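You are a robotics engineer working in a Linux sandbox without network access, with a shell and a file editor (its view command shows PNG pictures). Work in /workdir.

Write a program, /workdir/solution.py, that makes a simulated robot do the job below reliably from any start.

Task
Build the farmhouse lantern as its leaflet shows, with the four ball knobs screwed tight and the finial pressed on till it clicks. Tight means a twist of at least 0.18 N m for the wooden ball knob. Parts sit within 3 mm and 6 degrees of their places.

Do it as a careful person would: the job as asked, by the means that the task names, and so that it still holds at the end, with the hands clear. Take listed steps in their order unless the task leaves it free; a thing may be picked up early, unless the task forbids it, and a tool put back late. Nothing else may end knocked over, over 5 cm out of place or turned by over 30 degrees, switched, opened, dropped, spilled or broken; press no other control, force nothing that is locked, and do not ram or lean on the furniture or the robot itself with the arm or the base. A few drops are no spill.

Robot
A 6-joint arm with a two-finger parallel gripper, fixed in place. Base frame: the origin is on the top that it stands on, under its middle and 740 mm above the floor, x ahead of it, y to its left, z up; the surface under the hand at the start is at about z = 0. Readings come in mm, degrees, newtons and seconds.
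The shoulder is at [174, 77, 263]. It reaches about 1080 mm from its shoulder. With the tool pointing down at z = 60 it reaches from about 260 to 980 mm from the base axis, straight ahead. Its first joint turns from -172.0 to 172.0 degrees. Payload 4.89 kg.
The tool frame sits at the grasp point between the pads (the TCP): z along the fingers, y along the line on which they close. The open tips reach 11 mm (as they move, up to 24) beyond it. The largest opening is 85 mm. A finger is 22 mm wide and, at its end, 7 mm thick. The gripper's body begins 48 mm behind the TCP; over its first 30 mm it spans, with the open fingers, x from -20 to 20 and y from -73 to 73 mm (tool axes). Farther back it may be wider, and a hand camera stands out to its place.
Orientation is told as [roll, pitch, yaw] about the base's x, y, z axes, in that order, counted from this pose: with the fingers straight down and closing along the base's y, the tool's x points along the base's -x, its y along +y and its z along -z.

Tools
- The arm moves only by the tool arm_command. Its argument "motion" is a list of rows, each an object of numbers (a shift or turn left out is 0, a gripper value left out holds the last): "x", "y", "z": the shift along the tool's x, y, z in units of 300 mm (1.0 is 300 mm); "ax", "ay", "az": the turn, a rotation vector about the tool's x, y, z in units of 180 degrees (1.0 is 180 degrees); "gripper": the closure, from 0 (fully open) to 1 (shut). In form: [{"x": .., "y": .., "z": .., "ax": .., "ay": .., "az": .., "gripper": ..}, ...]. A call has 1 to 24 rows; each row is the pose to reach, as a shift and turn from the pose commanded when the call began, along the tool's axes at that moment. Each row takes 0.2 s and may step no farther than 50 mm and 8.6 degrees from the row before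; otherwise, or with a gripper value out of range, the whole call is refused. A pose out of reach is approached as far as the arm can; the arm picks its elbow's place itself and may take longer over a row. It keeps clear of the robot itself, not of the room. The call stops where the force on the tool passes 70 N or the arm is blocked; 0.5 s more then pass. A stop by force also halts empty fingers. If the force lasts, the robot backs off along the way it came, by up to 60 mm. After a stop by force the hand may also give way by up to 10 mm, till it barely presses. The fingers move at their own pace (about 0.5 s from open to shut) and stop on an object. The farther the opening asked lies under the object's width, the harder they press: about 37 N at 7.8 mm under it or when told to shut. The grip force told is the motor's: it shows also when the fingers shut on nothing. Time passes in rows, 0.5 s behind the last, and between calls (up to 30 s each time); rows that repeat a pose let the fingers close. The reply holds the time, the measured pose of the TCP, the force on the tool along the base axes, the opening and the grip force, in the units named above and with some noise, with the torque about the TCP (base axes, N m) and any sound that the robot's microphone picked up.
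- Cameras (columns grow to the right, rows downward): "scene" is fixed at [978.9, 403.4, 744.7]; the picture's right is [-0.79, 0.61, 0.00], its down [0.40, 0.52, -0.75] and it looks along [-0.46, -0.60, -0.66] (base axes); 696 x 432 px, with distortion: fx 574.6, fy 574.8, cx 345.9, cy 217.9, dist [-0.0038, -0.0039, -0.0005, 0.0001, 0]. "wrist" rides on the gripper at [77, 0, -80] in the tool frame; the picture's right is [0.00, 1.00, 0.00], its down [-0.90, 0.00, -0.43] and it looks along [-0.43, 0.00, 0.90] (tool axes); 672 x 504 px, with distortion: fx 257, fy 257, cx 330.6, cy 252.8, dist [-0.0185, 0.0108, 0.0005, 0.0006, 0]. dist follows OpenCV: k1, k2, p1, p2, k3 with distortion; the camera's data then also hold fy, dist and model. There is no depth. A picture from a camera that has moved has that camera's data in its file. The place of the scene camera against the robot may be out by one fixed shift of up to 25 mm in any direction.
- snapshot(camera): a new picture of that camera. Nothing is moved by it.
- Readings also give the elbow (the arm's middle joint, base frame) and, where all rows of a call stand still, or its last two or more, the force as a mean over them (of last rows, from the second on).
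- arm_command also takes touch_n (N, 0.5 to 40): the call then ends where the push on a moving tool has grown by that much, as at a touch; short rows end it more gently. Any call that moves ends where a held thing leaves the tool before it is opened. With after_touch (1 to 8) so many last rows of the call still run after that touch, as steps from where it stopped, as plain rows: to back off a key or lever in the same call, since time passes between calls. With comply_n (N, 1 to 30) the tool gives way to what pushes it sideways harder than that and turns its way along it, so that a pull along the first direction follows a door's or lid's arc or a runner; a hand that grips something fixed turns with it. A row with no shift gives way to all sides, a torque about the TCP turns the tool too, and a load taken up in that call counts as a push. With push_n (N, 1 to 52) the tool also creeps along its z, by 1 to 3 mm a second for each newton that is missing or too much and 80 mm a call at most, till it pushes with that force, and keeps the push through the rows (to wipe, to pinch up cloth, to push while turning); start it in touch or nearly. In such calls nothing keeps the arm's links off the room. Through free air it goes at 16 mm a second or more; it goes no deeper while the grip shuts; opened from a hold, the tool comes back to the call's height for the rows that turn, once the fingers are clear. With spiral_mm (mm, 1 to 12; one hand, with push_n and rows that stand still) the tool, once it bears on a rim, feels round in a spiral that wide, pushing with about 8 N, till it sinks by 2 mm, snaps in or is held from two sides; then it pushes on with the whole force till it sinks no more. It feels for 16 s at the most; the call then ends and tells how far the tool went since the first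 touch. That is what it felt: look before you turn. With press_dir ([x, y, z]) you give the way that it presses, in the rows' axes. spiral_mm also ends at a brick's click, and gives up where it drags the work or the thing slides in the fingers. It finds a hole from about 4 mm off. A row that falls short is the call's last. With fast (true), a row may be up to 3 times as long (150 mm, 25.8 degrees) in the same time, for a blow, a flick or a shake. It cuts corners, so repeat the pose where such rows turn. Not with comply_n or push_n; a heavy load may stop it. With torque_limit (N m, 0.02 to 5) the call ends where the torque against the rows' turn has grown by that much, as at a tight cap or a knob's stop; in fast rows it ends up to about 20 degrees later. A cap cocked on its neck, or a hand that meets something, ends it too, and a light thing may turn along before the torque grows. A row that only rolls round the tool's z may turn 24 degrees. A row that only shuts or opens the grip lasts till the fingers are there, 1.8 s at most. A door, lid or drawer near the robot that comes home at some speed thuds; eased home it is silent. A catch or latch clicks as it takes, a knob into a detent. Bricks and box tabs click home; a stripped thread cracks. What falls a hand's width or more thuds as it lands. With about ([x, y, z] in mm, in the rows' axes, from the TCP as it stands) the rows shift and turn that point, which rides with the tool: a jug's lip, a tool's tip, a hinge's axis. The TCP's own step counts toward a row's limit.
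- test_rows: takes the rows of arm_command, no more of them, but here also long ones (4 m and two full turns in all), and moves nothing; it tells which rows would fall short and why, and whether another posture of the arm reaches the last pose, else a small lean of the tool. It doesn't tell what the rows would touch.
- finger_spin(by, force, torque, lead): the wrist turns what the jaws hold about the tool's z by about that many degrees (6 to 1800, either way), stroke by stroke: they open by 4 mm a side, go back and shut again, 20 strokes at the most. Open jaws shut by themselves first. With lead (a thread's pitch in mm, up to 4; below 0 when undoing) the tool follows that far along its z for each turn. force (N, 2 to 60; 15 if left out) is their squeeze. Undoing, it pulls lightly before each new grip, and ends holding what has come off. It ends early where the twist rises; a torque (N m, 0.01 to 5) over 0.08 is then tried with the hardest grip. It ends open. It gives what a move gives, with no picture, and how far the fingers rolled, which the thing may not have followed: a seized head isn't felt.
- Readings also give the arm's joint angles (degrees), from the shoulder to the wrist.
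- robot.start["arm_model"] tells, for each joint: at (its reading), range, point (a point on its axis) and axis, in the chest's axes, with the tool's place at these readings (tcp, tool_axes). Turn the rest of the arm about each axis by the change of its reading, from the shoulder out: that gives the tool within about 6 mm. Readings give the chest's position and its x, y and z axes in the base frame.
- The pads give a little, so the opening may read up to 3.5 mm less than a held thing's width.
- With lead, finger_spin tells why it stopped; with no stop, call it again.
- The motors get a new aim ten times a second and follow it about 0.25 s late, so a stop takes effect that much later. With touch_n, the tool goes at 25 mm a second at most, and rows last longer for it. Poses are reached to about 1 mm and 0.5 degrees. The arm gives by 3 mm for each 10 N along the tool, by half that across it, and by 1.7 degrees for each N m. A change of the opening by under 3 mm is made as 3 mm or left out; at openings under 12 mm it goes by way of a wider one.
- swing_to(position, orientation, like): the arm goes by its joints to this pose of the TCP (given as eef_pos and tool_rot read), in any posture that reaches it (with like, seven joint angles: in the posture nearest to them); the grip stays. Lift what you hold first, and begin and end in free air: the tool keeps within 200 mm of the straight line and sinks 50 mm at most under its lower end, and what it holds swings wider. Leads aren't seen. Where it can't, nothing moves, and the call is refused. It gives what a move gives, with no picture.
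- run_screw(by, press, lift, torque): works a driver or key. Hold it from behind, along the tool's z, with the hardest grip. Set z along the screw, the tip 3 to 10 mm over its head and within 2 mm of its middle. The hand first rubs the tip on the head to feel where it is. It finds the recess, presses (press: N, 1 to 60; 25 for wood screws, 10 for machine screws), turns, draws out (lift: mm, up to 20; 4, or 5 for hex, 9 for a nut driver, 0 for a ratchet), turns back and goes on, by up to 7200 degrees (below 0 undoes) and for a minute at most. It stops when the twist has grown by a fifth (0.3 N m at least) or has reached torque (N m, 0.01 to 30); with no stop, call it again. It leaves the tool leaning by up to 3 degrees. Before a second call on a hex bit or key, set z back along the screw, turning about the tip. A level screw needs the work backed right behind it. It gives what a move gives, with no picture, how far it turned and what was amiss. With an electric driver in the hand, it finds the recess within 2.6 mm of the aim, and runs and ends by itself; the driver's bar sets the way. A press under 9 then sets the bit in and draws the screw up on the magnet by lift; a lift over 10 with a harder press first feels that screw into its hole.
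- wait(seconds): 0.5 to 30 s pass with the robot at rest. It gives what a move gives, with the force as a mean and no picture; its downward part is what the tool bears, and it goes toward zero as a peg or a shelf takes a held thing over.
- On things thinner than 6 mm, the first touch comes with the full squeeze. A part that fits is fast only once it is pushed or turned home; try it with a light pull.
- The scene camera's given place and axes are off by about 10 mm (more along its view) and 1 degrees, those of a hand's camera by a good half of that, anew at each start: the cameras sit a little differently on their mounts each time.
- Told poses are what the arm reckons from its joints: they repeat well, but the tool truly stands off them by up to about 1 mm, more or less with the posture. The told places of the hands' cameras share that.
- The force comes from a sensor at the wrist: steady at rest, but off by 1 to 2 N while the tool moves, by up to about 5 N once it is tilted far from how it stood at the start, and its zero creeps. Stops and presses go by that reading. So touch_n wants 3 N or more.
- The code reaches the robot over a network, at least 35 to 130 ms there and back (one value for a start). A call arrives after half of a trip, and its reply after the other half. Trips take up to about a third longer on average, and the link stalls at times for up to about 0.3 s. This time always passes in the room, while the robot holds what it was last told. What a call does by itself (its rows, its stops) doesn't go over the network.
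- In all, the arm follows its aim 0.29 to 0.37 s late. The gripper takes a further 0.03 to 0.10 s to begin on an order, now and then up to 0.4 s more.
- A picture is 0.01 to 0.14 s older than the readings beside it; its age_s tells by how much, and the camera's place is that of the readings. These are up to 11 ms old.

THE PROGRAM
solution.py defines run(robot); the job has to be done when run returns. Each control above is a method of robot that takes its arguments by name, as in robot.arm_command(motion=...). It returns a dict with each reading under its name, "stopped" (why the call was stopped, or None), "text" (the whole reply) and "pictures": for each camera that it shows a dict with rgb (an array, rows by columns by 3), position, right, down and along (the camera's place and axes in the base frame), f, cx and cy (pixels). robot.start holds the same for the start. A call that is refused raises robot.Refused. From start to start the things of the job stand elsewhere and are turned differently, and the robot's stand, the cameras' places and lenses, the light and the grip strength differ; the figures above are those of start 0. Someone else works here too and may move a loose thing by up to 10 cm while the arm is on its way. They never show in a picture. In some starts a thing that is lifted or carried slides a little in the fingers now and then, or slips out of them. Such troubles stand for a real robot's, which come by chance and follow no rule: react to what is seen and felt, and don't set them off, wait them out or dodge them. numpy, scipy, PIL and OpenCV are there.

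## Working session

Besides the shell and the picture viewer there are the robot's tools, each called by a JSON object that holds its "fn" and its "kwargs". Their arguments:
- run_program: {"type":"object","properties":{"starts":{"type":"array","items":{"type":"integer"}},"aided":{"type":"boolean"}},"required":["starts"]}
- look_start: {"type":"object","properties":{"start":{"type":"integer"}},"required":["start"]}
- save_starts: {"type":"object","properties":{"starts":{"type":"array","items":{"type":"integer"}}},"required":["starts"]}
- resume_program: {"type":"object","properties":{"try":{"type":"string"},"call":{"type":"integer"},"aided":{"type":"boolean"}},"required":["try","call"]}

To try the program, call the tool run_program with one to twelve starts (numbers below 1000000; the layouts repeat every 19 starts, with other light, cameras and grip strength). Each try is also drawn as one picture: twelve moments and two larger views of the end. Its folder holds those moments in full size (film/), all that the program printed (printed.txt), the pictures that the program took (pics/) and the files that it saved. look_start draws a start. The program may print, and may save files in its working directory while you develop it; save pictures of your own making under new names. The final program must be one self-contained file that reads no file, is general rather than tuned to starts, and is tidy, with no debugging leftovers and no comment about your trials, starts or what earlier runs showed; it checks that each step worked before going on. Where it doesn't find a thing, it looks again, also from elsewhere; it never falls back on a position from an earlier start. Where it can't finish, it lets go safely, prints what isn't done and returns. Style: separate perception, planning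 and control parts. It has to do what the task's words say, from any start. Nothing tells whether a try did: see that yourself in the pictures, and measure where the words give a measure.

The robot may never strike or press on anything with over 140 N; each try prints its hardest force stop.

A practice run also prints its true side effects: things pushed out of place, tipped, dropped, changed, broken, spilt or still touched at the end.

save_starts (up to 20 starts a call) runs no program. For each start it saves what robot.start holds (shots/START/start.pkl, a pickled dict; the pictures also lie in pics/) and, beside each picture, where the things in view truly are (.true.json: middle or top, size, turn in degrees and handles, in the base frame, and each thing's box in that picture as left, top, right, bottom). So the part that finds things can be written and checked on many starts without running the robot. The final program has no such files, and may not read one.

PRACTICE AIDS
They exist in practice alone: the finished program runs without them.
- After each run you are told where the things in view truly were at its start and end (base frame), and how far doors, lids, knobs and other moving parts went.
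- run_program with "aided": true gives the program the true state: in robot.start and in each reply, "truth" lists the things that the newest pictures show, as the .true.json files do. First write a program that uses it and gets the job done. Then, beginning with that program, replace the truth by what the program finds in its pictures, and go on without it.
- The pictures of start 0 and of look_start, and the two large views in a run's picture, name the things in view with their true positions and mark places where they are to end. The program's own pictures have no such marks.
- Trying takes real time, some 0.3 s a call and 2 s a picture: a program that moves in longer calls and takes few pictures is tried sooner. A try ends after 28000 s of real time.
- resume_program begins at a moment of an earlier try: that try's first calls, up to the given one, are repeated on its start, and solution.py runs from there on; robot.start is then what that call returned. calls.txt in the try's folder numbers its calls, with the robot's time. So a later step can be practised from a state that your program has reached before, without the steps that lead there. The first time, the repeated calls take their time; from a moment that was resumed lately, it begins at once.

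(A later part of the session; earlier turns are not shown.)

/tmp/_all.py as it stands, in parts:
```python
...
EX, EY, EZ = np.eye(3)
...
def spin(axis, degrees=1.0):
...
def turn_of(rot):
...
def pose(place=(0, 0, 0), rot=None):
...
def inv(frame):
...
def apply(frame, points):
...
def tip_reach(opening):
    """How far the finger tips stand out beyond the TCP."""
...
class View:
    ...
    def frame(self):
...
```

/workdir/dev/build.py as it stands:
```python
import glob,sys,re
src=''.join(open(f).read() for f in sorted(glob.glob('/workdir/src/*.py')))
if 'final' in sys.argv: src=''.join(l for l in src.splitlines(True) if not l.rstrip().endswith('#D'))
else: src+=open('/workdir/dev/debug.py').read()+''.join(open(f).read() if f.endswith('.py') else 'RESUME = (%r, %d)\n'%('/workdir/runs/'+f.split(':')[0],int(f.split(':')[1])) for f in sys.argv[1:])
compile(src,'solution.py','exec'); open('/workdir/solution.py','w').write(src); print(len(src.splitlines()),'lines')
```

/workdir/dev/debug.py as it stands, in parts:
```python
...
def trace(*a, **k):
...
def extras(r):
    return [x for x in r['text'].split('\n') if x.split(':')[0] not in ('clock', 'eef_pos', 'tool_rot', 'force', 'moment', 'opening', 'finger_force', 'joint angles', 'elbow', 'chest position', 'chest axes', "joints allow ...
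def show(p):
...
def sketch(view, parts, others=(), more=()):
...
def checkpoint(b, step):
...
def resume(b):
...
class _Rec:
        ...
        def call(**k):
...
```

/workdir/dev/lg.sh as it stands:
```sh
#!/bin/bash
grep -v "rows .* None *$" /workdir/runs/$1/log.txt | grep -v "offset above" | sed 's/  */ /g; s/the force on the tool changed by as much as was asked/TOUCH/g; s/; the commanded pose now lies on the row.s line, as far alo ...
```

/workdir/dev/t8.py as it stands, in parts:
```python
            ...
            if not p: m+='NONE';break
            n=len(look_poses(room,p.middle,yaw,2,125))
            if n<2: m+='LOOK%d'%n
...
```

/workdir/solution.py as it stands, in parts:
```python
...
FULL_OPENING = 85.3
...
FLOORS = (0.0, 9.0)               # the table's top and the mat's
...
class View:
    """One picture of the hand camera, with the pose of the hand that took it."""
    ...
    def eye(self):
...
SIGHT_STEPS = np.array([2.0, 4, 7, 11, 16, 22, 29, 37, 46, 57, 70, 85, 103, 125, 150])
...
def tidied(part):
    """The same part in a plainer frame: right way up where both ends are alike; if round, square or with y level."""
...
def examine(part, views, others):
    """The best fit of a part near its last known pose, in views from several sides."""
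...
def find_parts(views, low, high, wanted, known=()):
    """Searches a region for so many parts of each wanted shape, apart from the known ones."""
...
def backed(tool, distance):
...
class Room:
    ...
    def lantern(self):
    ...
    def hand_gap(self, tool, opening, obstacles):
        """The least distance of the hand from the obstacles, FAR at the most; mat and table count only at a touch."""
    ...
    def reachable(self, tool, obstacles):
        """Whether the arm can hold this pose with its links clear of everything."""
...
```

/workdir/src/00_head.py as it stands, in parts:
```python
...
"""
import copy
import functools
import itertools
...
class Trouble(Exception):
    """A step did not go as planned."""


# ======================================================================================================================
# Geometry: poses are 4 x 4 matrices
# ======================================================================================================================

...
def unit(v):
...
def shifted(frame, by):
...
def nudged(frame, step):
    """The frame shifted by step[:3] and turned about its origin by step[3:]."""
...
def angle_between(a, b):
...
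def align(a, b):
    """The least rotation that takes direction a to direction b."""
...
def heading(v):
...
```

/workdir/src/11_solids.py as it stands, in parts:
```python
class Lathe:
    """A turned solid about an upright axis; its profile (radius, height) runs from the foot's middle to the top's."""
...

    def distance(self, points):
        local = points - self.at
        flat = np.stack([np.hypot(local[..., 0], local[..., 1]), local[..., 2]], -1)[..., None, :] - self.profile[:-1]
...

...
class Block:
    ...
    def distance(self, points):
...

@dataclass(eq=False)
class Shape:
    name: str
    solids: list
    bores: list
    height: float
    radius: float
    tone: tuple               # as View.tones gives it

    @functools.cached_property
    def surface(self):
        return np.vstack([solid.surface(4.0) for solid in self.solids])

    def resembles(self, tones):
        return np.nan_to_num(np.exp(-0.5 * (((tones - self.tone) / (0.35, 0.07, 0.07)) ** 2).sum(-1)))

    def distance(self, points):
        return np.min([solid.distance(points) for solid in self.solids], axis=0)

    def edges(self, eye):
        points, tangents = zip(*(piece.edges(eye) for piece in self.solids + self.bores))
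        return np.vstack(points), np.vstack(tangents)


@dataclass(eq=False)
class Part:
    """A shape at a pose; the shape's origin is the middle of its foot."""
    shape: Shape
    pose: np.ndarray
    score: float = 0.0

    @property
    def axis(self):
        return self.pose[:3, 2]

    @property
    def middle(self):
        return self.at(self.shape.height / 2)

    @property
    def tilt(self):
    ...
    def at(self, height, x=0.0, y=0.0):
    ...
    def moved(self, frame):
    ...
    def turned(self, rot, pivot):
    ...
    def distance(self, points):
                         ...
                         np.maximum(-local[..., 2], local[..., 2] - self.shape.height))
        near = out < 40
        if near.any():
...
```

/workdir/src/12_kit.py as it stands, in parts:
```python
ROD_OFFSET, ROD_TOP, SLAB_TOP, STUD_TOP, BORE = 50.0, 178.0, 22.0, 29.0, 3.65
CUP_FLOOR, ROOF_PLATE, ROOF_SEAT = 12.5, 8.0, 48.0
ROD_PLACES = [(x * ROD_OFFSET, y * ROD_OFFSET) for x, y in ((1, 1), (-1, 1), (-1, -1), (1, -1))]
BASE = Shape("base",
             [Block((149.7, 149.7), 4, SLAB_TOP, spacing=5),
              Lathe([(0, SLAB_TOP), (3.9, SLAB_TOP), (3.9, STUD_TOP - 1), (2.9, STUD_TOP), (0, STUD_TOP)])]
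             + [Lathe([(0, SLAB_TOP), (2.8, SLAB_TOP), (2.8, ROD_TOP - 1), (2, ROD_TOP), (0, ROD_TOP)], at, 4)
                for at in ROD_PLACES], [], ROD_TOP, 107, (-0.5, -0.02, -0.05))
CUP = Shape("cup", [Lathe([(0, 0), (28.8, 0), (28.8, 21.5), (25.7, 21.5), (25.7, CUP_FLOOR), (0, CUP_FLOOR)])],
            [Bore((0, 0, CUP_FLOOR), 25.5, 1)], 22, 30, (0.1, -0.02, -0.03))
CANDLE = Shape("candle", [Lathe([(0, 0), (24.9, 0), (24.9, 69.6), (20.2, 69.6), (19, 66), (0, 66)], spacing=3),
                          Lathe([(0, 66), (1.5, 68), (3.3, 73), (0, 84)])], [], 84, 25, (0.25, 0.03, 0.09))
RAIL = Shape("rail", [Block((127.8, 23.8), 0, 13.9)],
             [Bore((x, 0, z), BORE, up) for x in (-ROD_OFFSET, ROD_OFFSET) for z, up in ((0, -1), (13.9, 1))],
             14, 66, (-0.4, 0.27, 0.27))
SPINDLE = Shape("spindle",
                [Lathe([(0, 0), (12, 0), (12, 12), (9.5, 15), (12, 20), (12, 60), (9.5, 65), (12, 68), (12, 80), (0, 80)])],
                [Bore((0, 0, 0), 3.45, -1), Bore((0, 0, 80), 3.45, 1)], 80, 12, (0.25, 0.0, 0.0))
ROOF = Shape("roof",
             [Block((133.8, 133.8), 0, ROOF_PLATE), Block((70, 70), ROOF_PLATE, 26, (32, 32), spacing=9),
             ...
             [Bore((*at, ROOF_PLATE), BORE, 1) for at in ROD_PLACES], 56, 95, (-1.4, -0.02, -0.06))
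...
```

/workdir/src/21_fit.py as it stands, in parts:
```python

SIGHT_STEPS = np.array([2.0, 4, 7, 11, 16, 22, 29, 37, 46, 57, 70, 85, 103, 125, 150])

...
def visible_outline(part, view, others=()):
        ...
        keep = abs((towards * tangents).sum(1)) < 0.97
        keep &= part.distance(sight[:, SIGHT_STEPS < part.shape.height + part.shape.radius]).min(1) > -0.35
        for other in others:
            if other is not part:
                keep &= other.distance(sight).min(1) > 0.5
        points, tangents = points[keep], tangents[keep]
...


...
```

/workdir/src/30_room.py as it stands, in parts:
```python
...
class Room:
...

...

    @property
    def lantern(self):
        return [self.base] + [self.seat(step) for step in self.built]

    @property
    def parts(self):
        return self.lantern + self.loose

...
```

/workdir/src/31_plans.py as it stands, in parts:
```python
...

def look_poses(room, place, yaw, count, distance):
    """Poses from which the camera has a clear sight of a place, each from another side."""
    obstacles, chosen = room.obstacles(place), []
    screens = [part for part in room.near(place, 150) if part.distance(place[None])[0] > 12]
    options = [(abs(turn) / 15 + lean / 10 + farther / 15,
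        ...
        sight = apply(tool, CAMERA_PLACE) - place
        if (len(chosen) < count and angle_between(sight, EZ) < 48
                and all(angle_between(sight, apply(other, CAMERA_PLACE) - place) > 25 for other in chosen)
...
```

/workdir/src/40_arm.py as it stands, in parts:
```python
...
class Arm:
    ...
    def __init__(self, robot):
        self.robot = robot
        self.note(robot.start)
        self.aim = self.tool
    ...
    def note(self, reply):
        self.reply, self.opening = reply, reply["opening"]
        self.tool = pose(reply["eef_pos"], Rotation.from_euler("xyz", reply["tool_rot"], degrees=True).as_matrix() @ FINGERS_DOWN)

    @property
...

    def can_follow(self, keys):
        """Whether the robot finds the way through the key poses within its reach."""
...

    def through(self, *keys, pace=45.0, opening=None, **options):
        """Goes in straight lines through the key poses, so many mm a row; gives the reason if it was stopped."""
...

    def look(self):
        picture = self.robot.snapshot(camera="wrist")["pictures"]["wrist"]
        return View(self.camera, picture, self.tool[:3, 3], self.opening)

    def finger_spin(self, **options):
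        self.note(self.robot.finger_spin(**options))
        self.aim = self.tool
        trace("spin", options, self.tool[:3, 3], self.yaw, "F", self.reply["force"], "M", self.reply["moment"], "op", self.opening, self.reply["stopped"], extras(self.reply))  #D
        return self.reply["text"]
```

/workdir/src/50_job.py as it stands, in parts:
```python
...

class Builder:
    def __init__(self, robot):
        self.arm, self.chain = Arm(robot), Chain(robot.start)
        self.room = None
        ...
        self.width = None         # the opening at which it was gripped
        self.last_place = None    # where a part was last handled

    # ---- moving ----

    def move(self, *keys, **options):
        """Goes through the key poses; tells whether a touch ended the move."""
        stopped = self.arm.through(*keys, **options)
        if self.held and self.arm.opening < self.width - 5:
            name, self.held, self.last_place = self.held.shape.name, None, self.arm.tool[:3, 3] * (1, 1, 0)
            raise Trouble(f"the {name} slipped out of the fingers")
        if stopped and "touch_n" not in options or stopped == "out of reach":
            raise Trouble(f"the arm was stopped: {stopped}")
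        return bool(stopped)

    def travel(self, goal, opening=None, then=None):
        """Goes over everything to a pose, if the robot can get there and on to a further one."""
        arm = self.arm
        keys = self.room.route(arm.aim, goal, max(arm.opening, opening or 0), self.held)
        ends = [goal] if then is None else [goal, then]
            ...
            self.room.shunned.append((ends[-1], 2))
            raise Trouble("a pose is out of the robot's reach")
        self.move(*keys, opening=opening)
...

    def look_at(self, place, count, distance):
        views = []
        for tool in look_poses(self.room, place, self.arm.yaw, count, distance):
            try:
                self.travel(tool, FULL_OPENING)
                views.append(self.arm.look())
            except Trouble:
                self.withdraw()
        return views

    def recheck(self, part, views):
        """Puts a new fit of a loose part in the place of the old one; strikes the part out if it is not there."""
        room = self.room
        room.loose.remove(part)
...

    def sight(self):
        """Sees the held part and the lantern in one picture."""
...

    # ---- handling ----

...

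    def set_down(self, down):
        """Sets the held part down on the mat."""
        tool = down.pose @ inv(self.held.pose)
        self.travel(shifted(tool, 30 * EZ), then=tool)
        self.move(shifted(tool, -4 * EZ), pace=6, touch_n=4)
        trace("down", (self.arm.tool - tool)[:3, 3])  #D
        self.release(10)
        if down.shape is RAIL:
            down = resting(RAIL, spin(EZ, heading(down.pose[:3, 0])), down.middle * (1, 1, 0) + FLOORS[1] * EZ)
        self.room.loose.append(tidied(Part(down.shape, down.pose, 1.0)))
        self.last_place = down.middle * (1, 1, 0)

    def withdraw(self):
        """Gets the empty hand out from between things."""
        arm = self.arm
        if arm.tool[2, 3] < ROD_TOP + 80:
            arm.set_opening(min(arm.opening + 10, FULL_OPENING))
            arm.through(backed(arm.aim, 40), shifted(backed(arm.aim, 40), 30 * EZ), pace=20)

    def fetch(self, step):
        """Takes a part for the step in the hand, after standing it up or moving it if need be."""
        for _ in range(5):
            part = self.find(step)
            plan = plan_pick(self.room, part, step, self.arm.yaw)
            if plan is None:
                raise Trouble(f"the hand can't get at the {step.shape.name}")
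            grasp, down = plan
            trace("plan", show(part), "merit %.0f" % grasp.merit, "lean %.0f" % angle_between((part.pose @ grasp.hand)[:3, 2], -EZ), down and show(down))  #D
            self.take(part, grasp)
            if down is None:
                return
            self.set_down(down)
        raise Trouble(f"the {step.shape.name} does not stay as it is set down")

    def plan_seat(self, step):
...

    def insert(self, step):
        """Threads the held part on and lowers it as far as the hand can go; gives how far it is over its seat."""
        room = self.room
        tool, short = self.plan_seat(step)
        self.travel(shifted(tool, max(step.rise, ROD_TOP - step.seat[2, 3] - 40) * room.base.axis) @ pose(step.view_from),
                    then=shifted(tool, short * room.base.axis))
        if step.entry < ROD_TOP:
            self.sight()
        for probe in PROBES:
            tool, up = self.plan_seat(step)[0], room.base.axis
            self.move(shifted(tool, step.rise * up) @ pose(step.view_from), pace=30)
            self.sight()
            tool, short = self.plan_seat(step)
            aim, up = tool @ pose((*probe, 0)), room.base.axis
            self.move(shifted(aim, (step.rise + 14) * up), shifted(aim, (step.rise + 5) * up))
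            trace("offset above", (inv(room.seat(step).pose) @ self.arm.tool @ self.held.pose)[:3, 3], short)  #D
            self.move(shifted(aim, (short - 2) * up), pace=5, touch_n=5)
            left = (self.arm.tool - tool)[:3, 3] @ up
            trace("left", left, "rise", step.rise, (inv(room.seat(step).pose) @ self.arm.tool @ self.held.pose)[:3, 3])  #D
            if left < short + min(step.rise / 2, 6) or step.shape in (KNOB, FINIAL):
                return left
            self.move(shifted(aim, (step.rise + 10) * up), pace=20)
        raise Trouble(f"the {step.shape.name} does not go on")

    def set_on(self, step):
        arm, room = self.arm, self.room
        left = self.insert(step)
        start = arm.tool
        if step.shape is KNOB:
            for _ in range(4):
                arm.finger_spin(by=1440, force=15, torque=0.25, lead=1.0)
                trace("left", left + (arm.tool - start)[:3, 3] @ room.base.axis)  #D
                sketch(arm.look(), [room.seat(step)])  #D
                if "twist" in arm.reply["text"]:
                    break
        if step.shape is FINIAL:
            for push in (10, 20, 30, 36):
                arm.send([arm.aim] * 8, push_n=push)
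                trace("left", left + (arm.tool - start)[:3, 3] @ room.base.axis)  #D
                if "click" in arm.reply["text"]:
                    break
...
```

View /workdir/v/a.png

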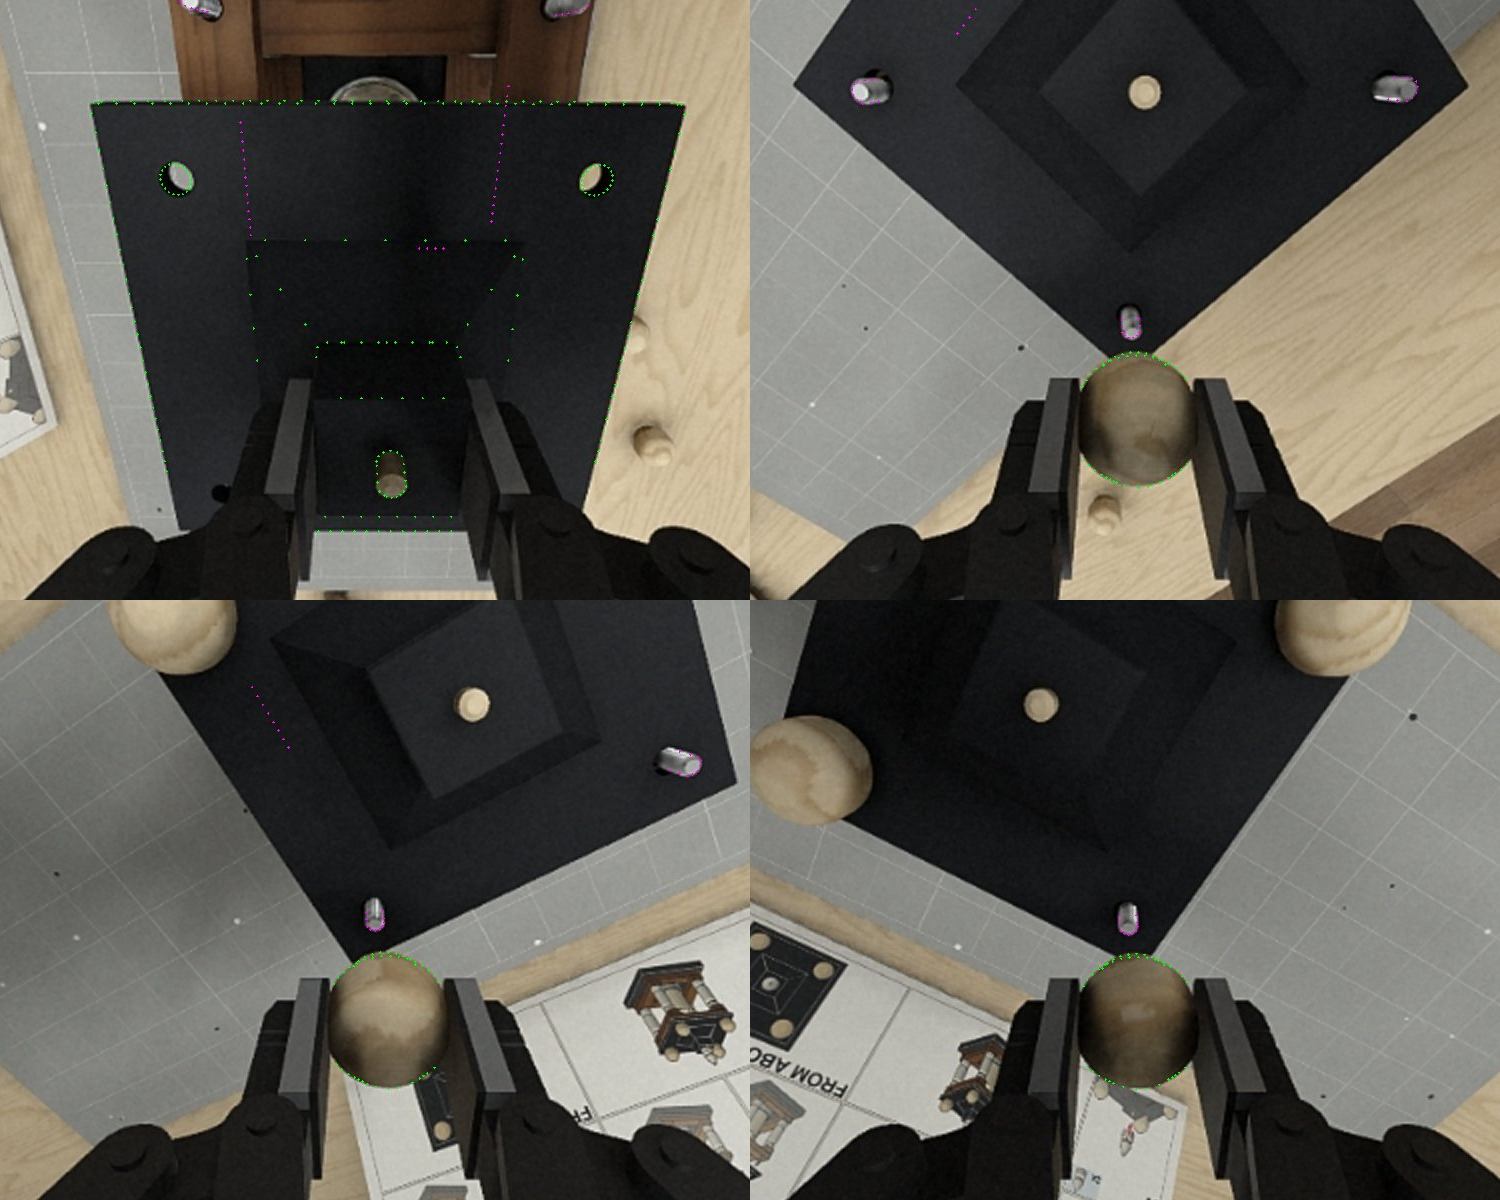

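```bash
cd /workdir && cat > dev/ed.py <<'E'
def sub(f,a,b,n=1):
    f='/workdir/src/'+f if '/' not in f else f
    s=open(f).read(); assert a in s,(f,a); open(f,'w').write(s.replace(a,b) if n==0 else s.replace(a,b,n))
def cut(f,a,b,new):
    """replace from a up to (not including) b; b=None: to the end"""
    f='/workdir/src/'+f if '/' not in f else f
    s=open(f).read(); i=s.index(a); j=len(s) if b is None else s.index(b,i+1); open(f,'w').write(s[:i]+new+s[j:])
E
python - <<'E'
exec(open('/workdir/dev/ed.py').read())
sub('11_solids.py','''    def distance(self, points):
        """Distance from the part's surface; it is exact only within 40 mm."""''','''    def distance(self, points, exact=40.0):
        """Distance from the part's surface; beyond the exact range it may be told too small."""''')
sub('11_solids.py','near = out < 40','near = out < exact')
sub('21_fit.py','SIGHT_STEPS = np.array([2.0, 4, 7, 11, 16, 22, 29, 37, 46, 57, 70, 85, 103, 125, 150])','SIGHT_STEPS = np.r_[2.0, 4, 7, 11, np.arange(16, 200, 7)]')
sub('21_fit.py','part.shape.radius]).min(1) > -0.35','part.shape.radius], 1).min(1) > -0.35')
sub('21_fit.py','other.distance(sight).min(1)','other.distance(sight, 1).min(1)')
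cut('12_kit.py','@dataclass\nclass Step',None,'''@dataclass
class Step:
    """One part of the lantern, with its seat in the base's frame."""
    shape: Shape
    seat: np.ndarray
    guide: Part               # what it goes on to, in the base's frame
    view_from: tuple          # where it is held, from where it meets its guide and in the hand's axes, to look at both

    @property
    def entry(self):
        return self.guide.at(self.guide.shape.height)[2]

    @property
    def rise(self):
        return self.entry - self.seat[2, 3]


def pins(places, radius, low, top):
    """The ends of upright pins, between two heights."""
    profile = [(0, 0), (radius, 0), (radius, top - low - 1), (radius - 0.9, top - low), (0, top - low)]
    middle = np.mean(places, axis=0)
    solids = [Lathe(profile, place - middle, 1.0) for place in np.array(places)]
    return Part(Shape("pins", solids, [], top - low, 2 * ROD_OFFSET, BASE.tone), pose((*middle, low)))


def leaflet_steps():
    def rods(places):
        return pins(places, 2.8, ROD_TOP - 12, ROD_TOP)

    def rails(height, turn):
        seats = [pose(rot=spin(EZ, turn)) @ pose((0, side * ROD_OFFSET, height)) for side in (1, -1)]
        return [Step(RAIL, seat, rods(apply(seat, [ROD_OFFSET * EX, -ROD_OFFSET * EX])[:, :2]), (0, 28, -22)) for seat in seats]

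    spindles = SLAB_TOP + 2 * RAIL.height
    upper = spindles + SPINDLE.height
    roof = upper + 2 * RAIL.height
    finial = roof + ROOF_SEAT
    return [Step(CUP, pose((0, 0, SLAB_TOP)), pins([(0, 0)], 3.9, SLAB_TOP, STUD_TOP), (0, 0, -75)),
            Step(CANDLE, pose((0, 0, SLAB_TOP + CUP_FLOOR)), Part(CUP, pose((0, 0, SLAB_TOP))), (0, 0, -55)),
            *rails(SLAB_TOP, 0), *rails(SLAB_TOP + RAIL.height, 90),
            *(Step(SPINDLE, pose((*place, spindles)), rods([place]), (0, 0, -45)) for place in ROD_PLACES),
            *rails(upper, 90), *rails(upper + RAIL.height, 0),
            Step(ROOF, pose((0, 0, roof)), rods(ROD_PLACES), (-40, 0, -22)),
            *(Step(KNOB, pose((*place, roof + ROOF_PLATE)), rods([place]), (0, 0, -32)) for place in ROD_PLACES),
            Step(FINIAL, pose((0, 0, finial)), pins([(0, 0)], 2.8, finial, roof + ROOF.height), (0, 0, -28))]
''')
sub('30_room.py','''    @property
    def parts(self):''','''    @property
    def landmark(self):
        """The part of the lantern that shows best from above."""
        return [part for part in self.lantern if part.shape in (BASE, ROOF)][-1]

    @property
    def parts(self):''')
cut('50_job.py','    def sight(self):','    # ---- handling','''    def sight(self, step):
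        """Sees the held part and what it goes on to in one picture."""
        room, view = self.room, self.arm.look()
        held = fit_held(self.held, view)
        base = room.base  #D
        landmark = room.landmark
        others = [part for part in room.lantern if part.shape is not landmark.shape] + [held]
        seen = fit(landmark, [view], stiffness((3, 3, 0.3), (0.15, 0.15, 2)), (8, 4, 2, 2), others)
        room.base = room.base.moved(seen.pose @ inv(landmark.pose))
        guide = step.guide.moved(room.base.pose)
        aim = fit(guide, [view], stiffness((1.5, 1.5, 0.05), (0.05, 0.05, 0.5)), (4, 2, 2), [held])
        room.base = room.base.moved(aim.pose @ inv(guide.pose))
        now = held.moved(inv(view.tool))
        trace("sight held %.2f" % held.score, now.pose[:3, 3], (now.pose - self.held.pose)[:3, 3], turn_of(now.pose @ inv(self.held.pose)), "base %.2f" % seen.score, (room.base.at(178) - base.at(178)), turn_of(room.base.pose @ inv(base.pose)), "guide %.2f" % aim.score, aim.middle - guide.middle)  #D
        sketch(view, [held, seen, aim], others)  #D
        self.held = now

''')
sub('50_job.py','self.sight()','self.sight(step)',0)
open('/workdir/src/22_search.py','a').write('''

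def fit_held(part, view):
    """A part in the hand (given in the tool's frame) as a view shows it; it may have slid or swung between the pads."""
    doubts = stiffness((3, 1, 1.5), (0.7, 3, 0.7), view.tool)
    best = fit(part.moved(view.tool), [view], doubts, (14, 7, 4, 2, 2))
    if best.score < 0.6:
        pads = (0, 0, tip_reach(view.opening) - 8)
        for swing, sink in itertools.product((0, -9, 9, -18, 18), (0, 6)):
            other = fit(part.turned(spin(EY, swing), pads).moved(view.tool @ pose(sink * EZ)), [view], doubts, (14, 7, 4, 2, 2))
            best = other if other.score > best.score + 0.05 else best
    return best
''')
sub('50_job.py','for push in (10, 20, 30, 36):','for push in (6, 10, 14, 18, 22, 26, 30, 34):')
E
python dev/build.py 014_start4:668; cp runs/013_start4/ck.pkl /tmp/ck13.pkl; tail -3 runs/014_start4/calls.txt | cut -c1-150; grep -n "^66[6-9]" runs/014_start4/calls.txt | cut -c1-150; head -3 runs/014_start4/calls.txt | cut -c1-150
```

```text
1741 lines
710 1656.2 s arm_command
711 1657.9 s arm_command
712 1658.0 s snapshot
666:666 1589.3 s arm_command
667:667 1591.0 s arm_command
668:668 1591.2 s snapshot
669:669 1591.4 s test_rows
1 1.3 s arm_command
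2 4.0 s arm_command
3 4.1 s snapshot
```

{"fn": "resume_program", "kwargs": {"try": "014_start4", "call": 668}}

```text
start 4: the program ran to its end; ended at 1022 s after 44 calls; force stops 0; side effects: none; picture: runs/015_start4/film.png
truly, at the start (base frame, mm): slate lantern base middle [437.0, -246.0, 98.0], turned -180.0 degrees; candle cup middle [482.0, -401.0, 20.0], turned -180.0 degrees; flameless candle middle [392.0, -401.0, 51.0], turned -180.0 degrees; lantern rail middle [286.0, -122.0, 16.0], turned 39.0 degrees; lantern rail middle [756.0, -172.0, 16.0], turned -3.0 degrees; lantern rail middle [274.0, -216.0, 16.0], turned 5.0 degrees; lantern rail middle [622.0, -217.0, 16.0], turned 177.0 degrees; white spindle middle [322.0, -435.0, 49.0], turned -54.0 degrees; white spindle middle [552.0, -442.0, 49.0], turned -51.0 degrees; white spindle middle [228.0, -455.0, 49.0], turned 74.0 degrees; white spindle middle [653.0, -450.0, 49.0], turned 111.0 degrees; lantern rail middle [97.0, -318.0, 16.0], turned -16.0 degrees; lantern rail middle [622.0, -274.0, 16.0], turned 176.0 degrees; lantern rail middle [247.0, -371.0, 16.0], turned 177.0 degrees; lantern rail middle [662.0, -357.0, 16.0], turned -137.0 degrees; lantern roof middle [84.0, -439.0, 37.0], turned 90.0 degrees
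truly, at the end (base frame, mm): slate lantern base middle [437.0, -238.0, 98.0], turned 176.0 degrees; candle cup middle [438.0, -238.0, 42.0], turned 177.0 degrees; flameless candle middle [438.0, -237.0, 85.0], turned 177.0 degrees; lantern rail middle [435.0, -289.0, 160.0], turned -4.0 degrees; lantern rail middle [487.0, -242.0, 146.0], turned -93.0 degrees; lantern rail middle [434.0, -287.0, 38.0], turned -4.0 degrees; lantern rail middle [387.0, -234.0, 52.0], turned 87.0 degrees; white spindle middle [484.0, -290.0, 99.0], turned -28.0 degrees; white spindle middle [384.0, -285.0, 99.0], turned -54.0 degrees; white spindle middle [490.0, -192.0, 99.0], turned 71.0 degrees; white spindle middle [390.0, -185.0, 99.0], turned 109.0 degrees; lantern rail middle [440.0, -188.0, 160.0], turned -4.0 degrees; lantern rail middle [441.0, -188.0, 38.0], turned 177.0 degrees; lantern rail middle [387.0, -235.0, 146.0], turned 86.0 degrees; lantern rail middle [487.0, -241.0, 52.0], turned -94.0 degrees; lantern roof middle [84.0, -439.0, 37.0], turned 90.0 degrees
```

```bash
cd /workdir && dev/lg.sh 015_start4 260 | head -30; diff <(head -668 runs/014_start4/calls.txt) <(head -668 runs/015_start4/calls.txt) | head -20; sed -n '664,670p' runs/015_start4/calls.txt; sed -n '355,359p' runs/014_start4/calls.txt;  sed -n '355,359p' runs/013_start4/calls.txt
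```

```text
[668] ===== 19 finial [ 0. 0. 206.] clock 953.5
[669] test would fall short: row 11, 12, 13, 14 (row 11: joint 3 at its end (1 is at the shoulder); short by 27.0 mm and 0.0 degrees; no clear posture reaches the last pose from here) [ 907.26 -246.51 140.53]
[670] test would fall short: row 12, 13, 14 (row 12: joint 3 at its end (1 is at the shoulder); short by 26.0 mm and 2.0 degrees; no clear posture reaches the last pose from here; it does with the tool turned by [5.0, -25.0, 16.0] degrees about the base axes) 
[670] plan finial [ 907.3 -246.5 11.9] tilt 87.9 hd -134.4 sc 0.73 merit 18 lean 44 finial [ 759. -162.5 30. ] tilt 0.0 hd -120.0 sc 0.00
[673] pregrasp finial [ 907.3 -246.5 11.9] tilt 87.9 hd -134.4 sc 0.73 -> finial [ 907.5 -247. 11.8] tilt 88.3 hd -133.3 sc 0.53
[680] rows 7 None {'touch_n': 4} [ 766.2 -150.1 37.8] err [ 0.05 0.02 4.91 0.29 -0.25 -0.13] F [0.9, 0.0, -0.3] op 22.0 stopped in row 7: TOUCH ["stopped in row 7: TOUCH; the commanded pose now lies on the row's line, as far along as the tool got"]
[680] down [0.05 0.02 0.91]
[688] examine finial [ 759. -162.5 30. ] tilt 0.0 hd -0.0 sc 1.00 -> finial [ 759.4 -161.6 30.5] tilt 0.0 hd 0.0 sc 0.65 2
[688] plan finial [ 759.4 -161.6 30.5] tilt 0.0 hd 0.0 sc 0.65 merit 14 lean 0 None
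[691] pregrasp finial [ 759.4 -161.6 30.5] tilt 0.0 hd 0.0 sc 0.65 -> finial [ 759.7 -161.4 30.4] tilt 0.2 hd 0.0 sc 0.55
[699] sight held 0.70 [ 0.38 0.31 27.98] [ 0.6 0.31 -0.47] [ 0.26 0.26 -0. ] base 0.21 [ 1.99 -1.58 0.03] [-0.01 0.01 -1. ] guide 0.14 [ 0.24 -1.14 -0. ]
[701] left -2.35 rise 8.0 [-0.32 0.44 -2.35]
[702] left -18.15
[703] left -45.75
[704] left -84.25
[705] left -93.05
[706] left -96.35
[707] left -98.15
[708] left -98.35
[709] left -99.35
[710] rows 2 32.0 {} [ 437.7 -246. 143.9] err [-0.8 2.1 0.4 -0.17 0.1 0.3 ] F [-0.8, 6.1, 0.8] op 31.9 None ['heard: thud']
[712] placed 0.21 [ 0.26 0.17 -0.6 ] 0.29
[712] END real 223.22 cpu 1.41
404,435c404,435
< 404 598.5 s arm_command
< 405 600.0 s arm_command
< 406 601.6 s arm_command
< 407 601.7 s snapshot
< 408 603.4 s arm_command
< 409 605.5 s arm_command
< 410 607.1 s arm_command
< 411 608.6 s arm_command
< 412 608.7 s snapshot
< 413 610.4 s arm_command
< 414 613.7 s arm_command
< 415 615.1 s arm_command
< 416 616.8 s arm_command
< 417 617.0 s snapshot
< 418 617.8 s test_rows
< 419 621.5 s arm_command
< 420 621.7 s snapshot
< 421 621.8 s test_rows
< 422 623.8 s arm_command
664 950.1 s finger_spin
665 950.3 s snapshot
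666 951.6 s arm_command
667 953.4 s arm_command
668 953.5 s snapshot
669 953.7 s test_rows
670 953.9 s test_rows
355 525.2 s arm_command
356 526.9 s arm_command
357 527.0 s snapshot
358 527.8 s test_rows
359 531.1 s arm_command
355 525.2 s arm_command
356 526.9 s arm_command
357 527.0 s snapshot
358 527.9 s test_rows
359 531.2 s arm_command
```

View /workdir/runs/015_start4/film.png

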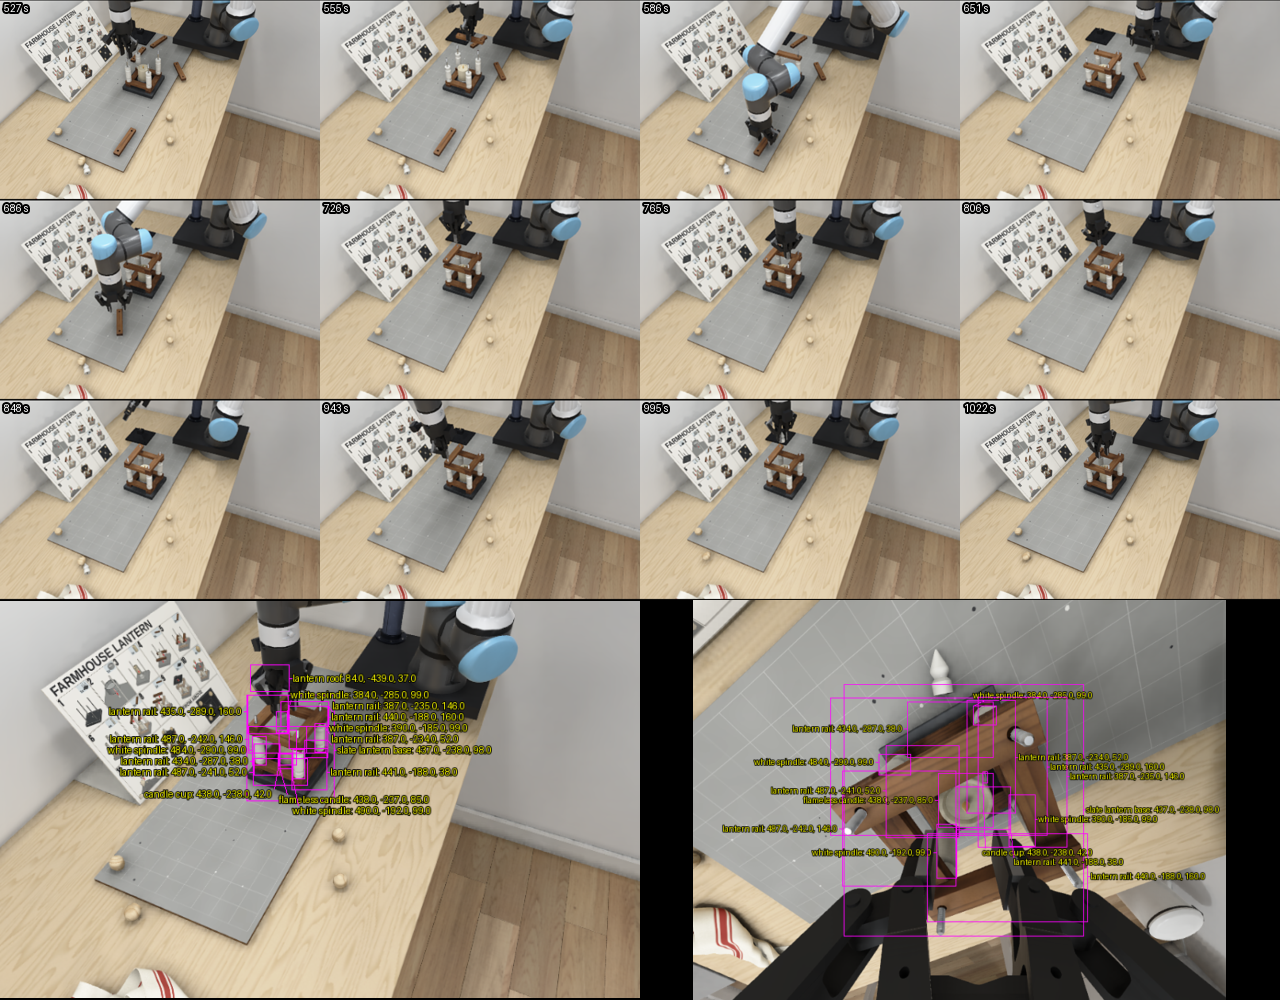

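```bash
cd /workdir
grep -h "placed" runs/013_start4/log.txt runs/014_start4/log.txt | cut -c1-60 | tr '\n' ';'
python - <<'E'
exec(open('/workdir/dev/ed.py').read())
cut('40_arm.py','    def can_follow','    def through','''    def call(self, control, **arguments):
        try:
            return getattr(self.robot, control)(**arguments)
        except self.robot.Refused as refusal:
            raise Trouble(f"the robot refused a call: {refusal}") from refusal

    def can_follow(self, keys):
        """Whether the robot finds the way through the key poses within its reach."""
        keys = keys[::-(len(keys) // 20 + 1)][::-1]
        text = self.call("test_rows", motion=self.rows(keys))["text"]
        if "fall short" in text: trace("test", text, keys[-1][:3, 3])  #D
        return "fall short" not in text

    def send(self, poses, opening=None, **options):
        """Sends one call; gives the reason if the hand did not get to the last pose."""
        rows = self.rows(poses)
        if opening is not None:
            rows[0]["gripper"] = float(np.clip((FULL_OPENING - opening) / 86, 0, 1)) if opening else 1.0
        way = np.linalg.norm((poses[-1] - self.aim)[:3, 3])
        self.note(self.call("arm_command", motion=rows, **options))
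        self.aim = poses[-1]
        error = np.r_[(self.tool - self.aim)[:3, 3], turn_of(self.tool @ inv(self.aim))]
        stopped = self.reply["stopped"] or ("out of reach" if abs(error).max() > 3 and "out of reach" in self.reply["text"] else None)
        trace("rows", len(rows), opening, options, self.tool[:3, 3], "err", error, "F", self.reply["force"], "op", self.opening, stopped, extras(self.reply))  #D
        loaded = np.linalg.norm(self.reply["force"]) > 8
        if stopped or (abs(error).max() > 3 and not loaded):
            self.aim = self.tool
        elif way > 1.5 and not loaded:
            self.aim = nudged(self.aim, error * np.repeat((0.25 if way < 100 else 0.6, 0.5), 3))
        return stopped

''')
sub('40_arm.py','''        self.reply, self.opening = reply, reply["opening"]
''','''        self.reply, self.opening = reply, reply["opening"]
        self.clicks += any(line.startswith("heard") and "click" in line for line in reply["text"].splitlines())
''')
sub('40_arm.py','''        self.robot = robot
''','''        self.robot, self.clicks = robot, 0
''')
cut('40_arm.py','    def look(self)',None,'''    def look(self):
        picture = self.call("snapshot", camera="wrist")["pictures"]["wrist"]
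        return View(self.camera, picture, self.tool[:3, 3], self.opening)

    def screw(self, degrees, torque, pitch):
        """Turns what is between the fingers, and leaves them open; tells whether the twist reached that torque."""
        self.note(self.call("finger_spin", by=degrees, force=15, torque=torque, lead=pitch))
        self.aim = self.tool
        trace("spin", degrees, torque, self.tool[:3, 3], self.yaw, "F", self.reply["force"], "M", self.reply["moment"], "op", self.opening, self.reply["stopped"], extras(self.reply))  #D
        return "torque asked for" in (self.reply["stopped"] or "")
''')
sub('50_job.py','''

class Builder:''','''KNOB_TORQUE, KNOB_PITCH = 0.27, 1.0
FINIAL_PUSHES = (12, 20, 28, 36)


class Builder:''')
cut('50_job.py','        self.last_place = None','    def travel','''        self.last_place = None    # where a part was last handled
        self.doubts = []          # places where things may not be as they were last seen
        self.lantern_lost = False

    # ---- moving ----

    def move(self, *keys, **options):
        """Goes through the key poses; tells whether a touch ended the move."""
        stopped = self.arm.through(*keys, **options)
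        if self.held and self.arm.opening < self.width - 5:
            name, self.held = self.held.shape.name, None
            self.doubts.append(self.arm.tool[:3, 3] * (1, 1, 0))
            raise Trouble(f"the {name} slipped out of the fingers")
        if stopped and "touch_n" not in options or stopped == "out of reach":
            raise Trouble(f"the arm was stopped: {stopped}")
        return bool(stopped)

''')
sub('50_job.py','''            raise Trouble("a pose is out of the robot's reach")''','''            raise OutOfReach("a pose is out of the robot's reach")''')
sub('00_head.py','''    """A step did not go as planned."""
''','''    """A step did not go as planned."""


class OutOfReach(Trouble):
    """The robot can't take a planned pose; it has not moved."""
''')
cut('50_job.py','    def look_at','    def recheck','''    def look_at(self, place, count, distance):
        """Views of a place from several sides."""
        views = []
        for _ in range(count + 3):
            tool = len(views) < count and look_pose(self.room, place, self.arm.yaw, distance, [view.tool for view in views])
            if tool is None or tool is False:
                break
            with contextlib.suppress(OutOfReach):
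                self.travel(tool, None if self.held else FULL_OPENING)
                views.append(self.arm.look())
        return views

''')
sub('50_job.py','''        for _ in range(count + 3):
            tool = len(views) < count and look_pose(self.room, place, self.arm.yaw, distance, [view.tool for view in views])
            if tool is None or tool is False:
                break
            with contextlib.suppress(OutOfReach):
                self.travel(tool, None if self.held else FULL_OPENING)
                views.append(self.arm.look())
        return views
''','''        for tool in look_poses(self.room, place, self.arm.yaw, distance, views):
            with contextlib.suppress(OutOfReach):
                self.travel(tool, None if self.held else FULL_OPENING)
                views.append(self.arm.look())
            if len(views) == count:
                break
        return views
''')
sub('00_head.py','import copy\n','import contextlib\nimport copy\n')
sub('31_plans.py','''def look_poses(room, place, yaw, count, distance):
    """Poses from which the camera has a clear sight of a place, each from another side."""
    obstacles, chosen = room.obstacles(place), []
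''','''def look_poses(room, place, yaw, distance, views):
    """Yields poses from which the camera has a clear sight of a place, from another side than in the views so far."""
    obstacles = room.obstacles(place)
''')
cut('31_plans.py','        if (len(chosen) < count',None,'''        if (angle_between(sight, EZ) < 48 and all(angle_between(sight, view.eye - place) > 25 for view in views)
                and all(screen.distance(place + unit(sight) * SIGHT_STEPS[4:, None]).min() > 10 for screen in screens)
                and room.hand_gap(tool, FULL_OPENING, obstacles) > 15 and room.reachable(tool, obstacles)):
            yield tool
''')
sub('/workdir/dev/t8.py','n=len(look_poses(room,p.middle,yaw,2,125))','n=len(list(itertools.islice(look_poses(room,p.middle,yaw,125,[]),2)))')
sub('50_job.py','''    def sight(self, step):''','''    def find_lantern(self):
        """Finds the lantern anew, after someone has moved it."""
        room = self.room
        views, place = self.look_at(room.base.middle, 4, 270), room.base.middle[:2]
        found = find_parts(views, place - 240, place + 240, {BASE: 1}, room.loose)
        trace("lantern", [show(part) for part in found])  #D
        if found:
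            turns = [found[0].pose @ pose(rot=spin(EZ, turn)) for turn in range(0, 360, 90)]
            room.base = Part(BASE, min(turns, key=lambda frame: frame[:3, 0] @ -room.base.pose[:3, 0]))
            room.base = examine(room.base, views, room.lantern[1:])
        self.lantern_lost = False

    def sight(self, step):''')
sub('50_job.py','''        base = room.base  #D
        landmark = room.landmark
''','''        base, landmark = room.base, room.landmark
''')
sub('50_job.py','''        room.base = room.base.moved(seen.pose @ inv(landmark.pose))
        guide = step.guide.moved(room.base.pose)
''','''        base = base.moved(seen.pose @ inv(landmark.pose))
        guide = step.guide.moved(base.pose)
''')
cut('50_job.py','        room.base = room.base.moved(aim.pose','    # ---- handling','''        base = base.moved(aim.pose @ inv(guide.pose))
        now = held.moved(inv(view.tool))  #D
        trace("sight held %.2f" % held.score, now.pose[:3, 3], (now.pose - self.held.pose)[:3, 3], turn_of(now.pose @ inv(self.held.pose)), "base %.2f" % seen.score, (base.at(178) - room.base.at(178)), turn_of(base.pose @ inv(room.base.pose)), "guide %.2f" % aim.score, aim.middle - guide.middle)  #D
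        sketch(view, [held, seen, aim], others)  #D
        if max(seen.score, aim.score) < 0.35:
            self.lantern_lost = True
            raise Trouble("the lantern is no longer where it was")
        if held.score < 0.3:
            raise Trouble(f"the {step.shape.name} has shifted in the fingers")
        self.held, room.base = held.moved(inv(view.tool)), base

    def is_seated(self, step):
        """Whether the step's part is seen on its seat, from where the hand is or else from farther off."""
        room, seat = self.room, self.room.seat(step)
        for views in (lambda: [self.arm.look()], lambda: self.look_at(seat.middle, 3, 190)):
            views = views()
            seen = fit(seat, views, stiffness((1, 1, 4), 2, room.base.pose), (8, 4, 2, 2), room.lantern)
            trace("placed %.2f" % seen.score, (inv(seat.pose) @ seen.pose)[:3, 3], angle_between(seen.axis, seat.axis))  #D
            if views: sketch(views[-1], [seen], room.lantern, views[:-1])  #D
            if seen.score > 0.4 and np.linalg.norm(seen.middle - seat.middle) < 3 and angle_between(seen.axis, seat.axis) < 5:
                return True
        return False

''')
cut('50_job.py','    def set_down','    def fetch','''    def set_down(self, down):
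        """Sets the held part down on the mat."""
        arm, tool = self.arm, down.pose @ inv(self.held.pose)
        self.travel(shifted(tool, 30 * EZ), then=tool)
        self.move(shifted(tool, -4 * EZ), pace=6, touch_n=4)
        trace("down", (arm.tool - tool)[:3, 3])  #D
        self.last_place = down.middle * (1, 1, 0)
        if (arm.tool - tool)[2, 3] > 11:
            self.doubts.append(self.last_place)
            raise Trouble(f"something is in the way of setting the {down.shape.name} down")
        self.release(10)
        if down.shape is RAIL:
            down = resting(RAIL, spin(EZ, heading(down.pose[:3, 0])), self.last_place + FLOORS[1] * EZ)
        self.room.loose.append(tidied(Part(down.shape, down.pose, 1.0)))

    def put_aside(self):
        """Sets the held part down on a free place, the right way up if the hand's hold allows it."""
        arm, shape = self.arm, self.held.shape
        part, grasp = self.held.moved(arm.tool), Grasp(inv(self.held.pose), self.width, self.width + 10, 0)
        for rot in (np.eye(3), spin(EY, 90), part.pose[:3, :3]):
            down = clears_floor(shape, rot, grasp) and landing(self.room, part, grasp, rot, arm.yaw)
            if down:
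                return self.set_down(down)
        raise Trouble(f"there is no room to set the {shape.name} down")

    def withdraw(self):
        """Gets the hand out from between things."""
        arm = self.arm
        if arm.tool[2, 3] < ROD_TOP + 80:
            if not self.held:
                arm.set_opening(min(arm.opening + 10, FULL_OPENING))
            self.move(backed(arm.aim, 40), shifted(backed(arm.aim, 40), 30 * EZ), pace=20)

''')
cut('50_job.py','    def insert',None,'''    def insert(self, step):
        """Threads the held part on and lowers it as far as the hand can go; gives the hand's pose for the seat."""
        arm, room = self.arm, self.room
        tool, short = self.plan_seat(step)
        self.travel(shifted(tool, max(step.rise, ROD_TOP - step.seat[2, 3] - 40) * room.base.axis) @ pose(step.view_from),
                    then=shifted(tool, short * room.base.axis))
        if step.entry < ROD_TOP:
            self.sight(step)
        for probe in PROBES:
            tool, up = self.plan_seat(step)[0], room.base.axis
            self.move(shifted(tool, step.rise * up) @ pose(step.view_from), pace=30)
            self.sight(step)
            tool, short = self.plan_seat(step)
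            aim, up = tool @ pose((*probe, 0)), room.base.axis
            self.move(shifted(aim, (step.rise + 14) * up), shifted(aim, (step.rise + 5) * up))
            self.move(shifted(aim, (short - 2) * up), pace=5, touch_n=5)
            left = (arm.tool - tool)[:3, 3] @ up
            trace("left", left, "rise", step.rise, "short", short, (inv(room.seat(step).pose) @ arm.tool @ self.held.pose)[:3, 3])  #D
            if left < step.rise - ENTERED.get(step.shape, min(step.rise / 2, 12)):
                return aim
            self.move(shifted(aim, (step.rise + 10) * up), pace=20)
        raise Trouble(f"the {step.shape.name} does not go on")

    def screw_tight(self, step, seated):
        """Screws the held knob down its rod till the twist is high enough."""
        arm, up = self.arm, self.room.base.axis
        self.held = None
        for _ in range(5):
            if arm.screw(1440, KNOB_TORQUE, KNOB_PITCH):
                return
            left = max((arm.tool - seated)[:3, 3] @ up, 0)
            self.move(pose(seated[:3, 3] + left * up, align(arm.tool[:3, 2], -up) @ arm.tool[:3, :3]))
        raise Trouble("the knob does not get tight")

    def press_home(self, step, seated):
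        """Presses the held finial on, harder each time, till it clicks."""
        arm, up, clicks = self.arm, self.room.base.axis, self.arm.clicks
        for push in FINIAL_PUSHES:
            self.move(shifted(seated, -(2 + 0.3 * push) * up), pace=2, touch_n=push)
            trace("pressed", push, (arm.tool - seated)[:3, 3] @ up)  #D
            self.move(shifted(seated, (arm.tool - seated)[:3, 3] @ up * up))
            sketch(arm.look(), [self.room.seat(step)])  #D
            if arm.clicks > clicks:
                return
        raise Trouble("the finial does not click")

    def set_on(self, step):
        seated = self.insert(step)
        if step.shape is KNOB:
            self.screw_tight(step, seated)
        if step.shape is FINIAL:
            self.press_home(step, seated)
        self.release(14 if step.shape is KNOB else 10)
        if not self.is_seated(step):
            self.doubts.append(self.room.base.middle * (1, 1, 0))
            raise Trouble(f"the {step.shape.name} is not on its seat")

    # ---- the whole job ----

    def recover(self):
        """Gets back to a known state after a trouble: the hand free and empty, and the table as it is now."""
        self.withdraw()
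        if self.lantern_lost:
            self.find_lantern()
        while self.doubts:
            self.look_about(self.doubts.pop())
        if self.held:
            self.put_aside()

    def do_step(self, step):
        for attempt in range(8):
            try:
                if attempt:
                    self.recover()
                self.fetch(step)
                self.set_on(step)
                self.room.built.append(step)
                return
            except Trouble as trouble:
                trace("TROUBLE", trouble)  #D
                last = trouble
        raise last

    def build(self):
        if self.room is None:
            self.survey()
        for step in leaflet_steps()[len(self.room.built):]:
            checkpoint(self, step)  #D
            self.do_step(step)

    def leave(self):
        """Lets go of what is held, and takes the hand well clear."""
        for action in (self.withdraw, self.put_aside):
            with contextlib.suppress(Trouble):
                if self.held:
                    action()
        with contextlib.suppress(Trouble):
            self.withdraw()
            self.move(shifted(self.arm.aim, max(380 - self.arm.tool[2, 3], 0) * EZ))


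def run(robot):
    builder = Builder(robot)
    resume(builder)  #D
    try:
        builder.build()
        print("The lantern is built.")
    except Trouble as trouble:
        rest = leaflet_steps()[len(builder.room.built) if builder.room else 0:]
        print(f"Stopped because {trouble}. Not done: {', '.join(step.shape.name for step in rest)}.")
    builder.leave()
''')
sub('50_job.py','KNOB_TORQUE, KNOB_PITCH','ENTERED = {KNOB: 3.0, FINIAL: 0.8}    # how far these slip on to their pins before they resist\nKNOB_TORQUE, KNOB_PITCH')
sub('/workdir/dev/debug.py',"not x.startswith(('hardest', 'stops so far'))","not x.startswith(('hardest', 'stops so far', 'stopped'))")
E
python dev/build.py; python -m pyflakes solution.py 2>/dev/null | head
```

```text
[52] placed 0.72 [ 0.79  0.12 -0.92] 0.48;[75] placed 0.60 [ 0.15 -0.25 -0.32] 0.2;[97] placed 0.82 [ 0.34 -0.28  1.04] 0.67;[119] placed 0.87 [ 0.05  0.37 -0.61] 0.48;[141] placed 0.85 [-0.27  0.14 -0.02] 0.6;[163] placed 0.85 [ 0.05 -0.08  0.23] 0.71;[186] placed 0.73 [-0.3  -0.16  1.59] 0.03;[209] placed 0.71 [0.34 0.01 0.48] 0.12;[247] placed 0.78 [ 0.31 -0.13  0.51] 0.13;[357] placed 0.73 [0.01 0.53 1.64] 0.14;[385] placed 0.87 [ 0.26 -0.01  1.12] 0.06;[417] placed 0.82 [1.02 0.08 0.66] 0.44;[439] placed 0.78 [ 0.17 -0.51  0.01] 0.6;[479] placed 0.73 [ 0.01 -0.25 -0.16] 0.49;[501] placed 0.68 [ 0.58  0.13 -0.34] 0.85;[532] placed 0.88 [ 0.02 -0.2   0.31] 0.21;[563] placed 0.82 [-1.22  0.4  -0.18] 1.28;[615] placed 0.76 [-0.63 -0.54 -0.64] 1.16;[668] placed 0.88 [-0.49 -0.48 -0.74] 0.55;[712] placed 0.19 [-0.44 -0.24 -0.01] 1.68;1840 lines
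```

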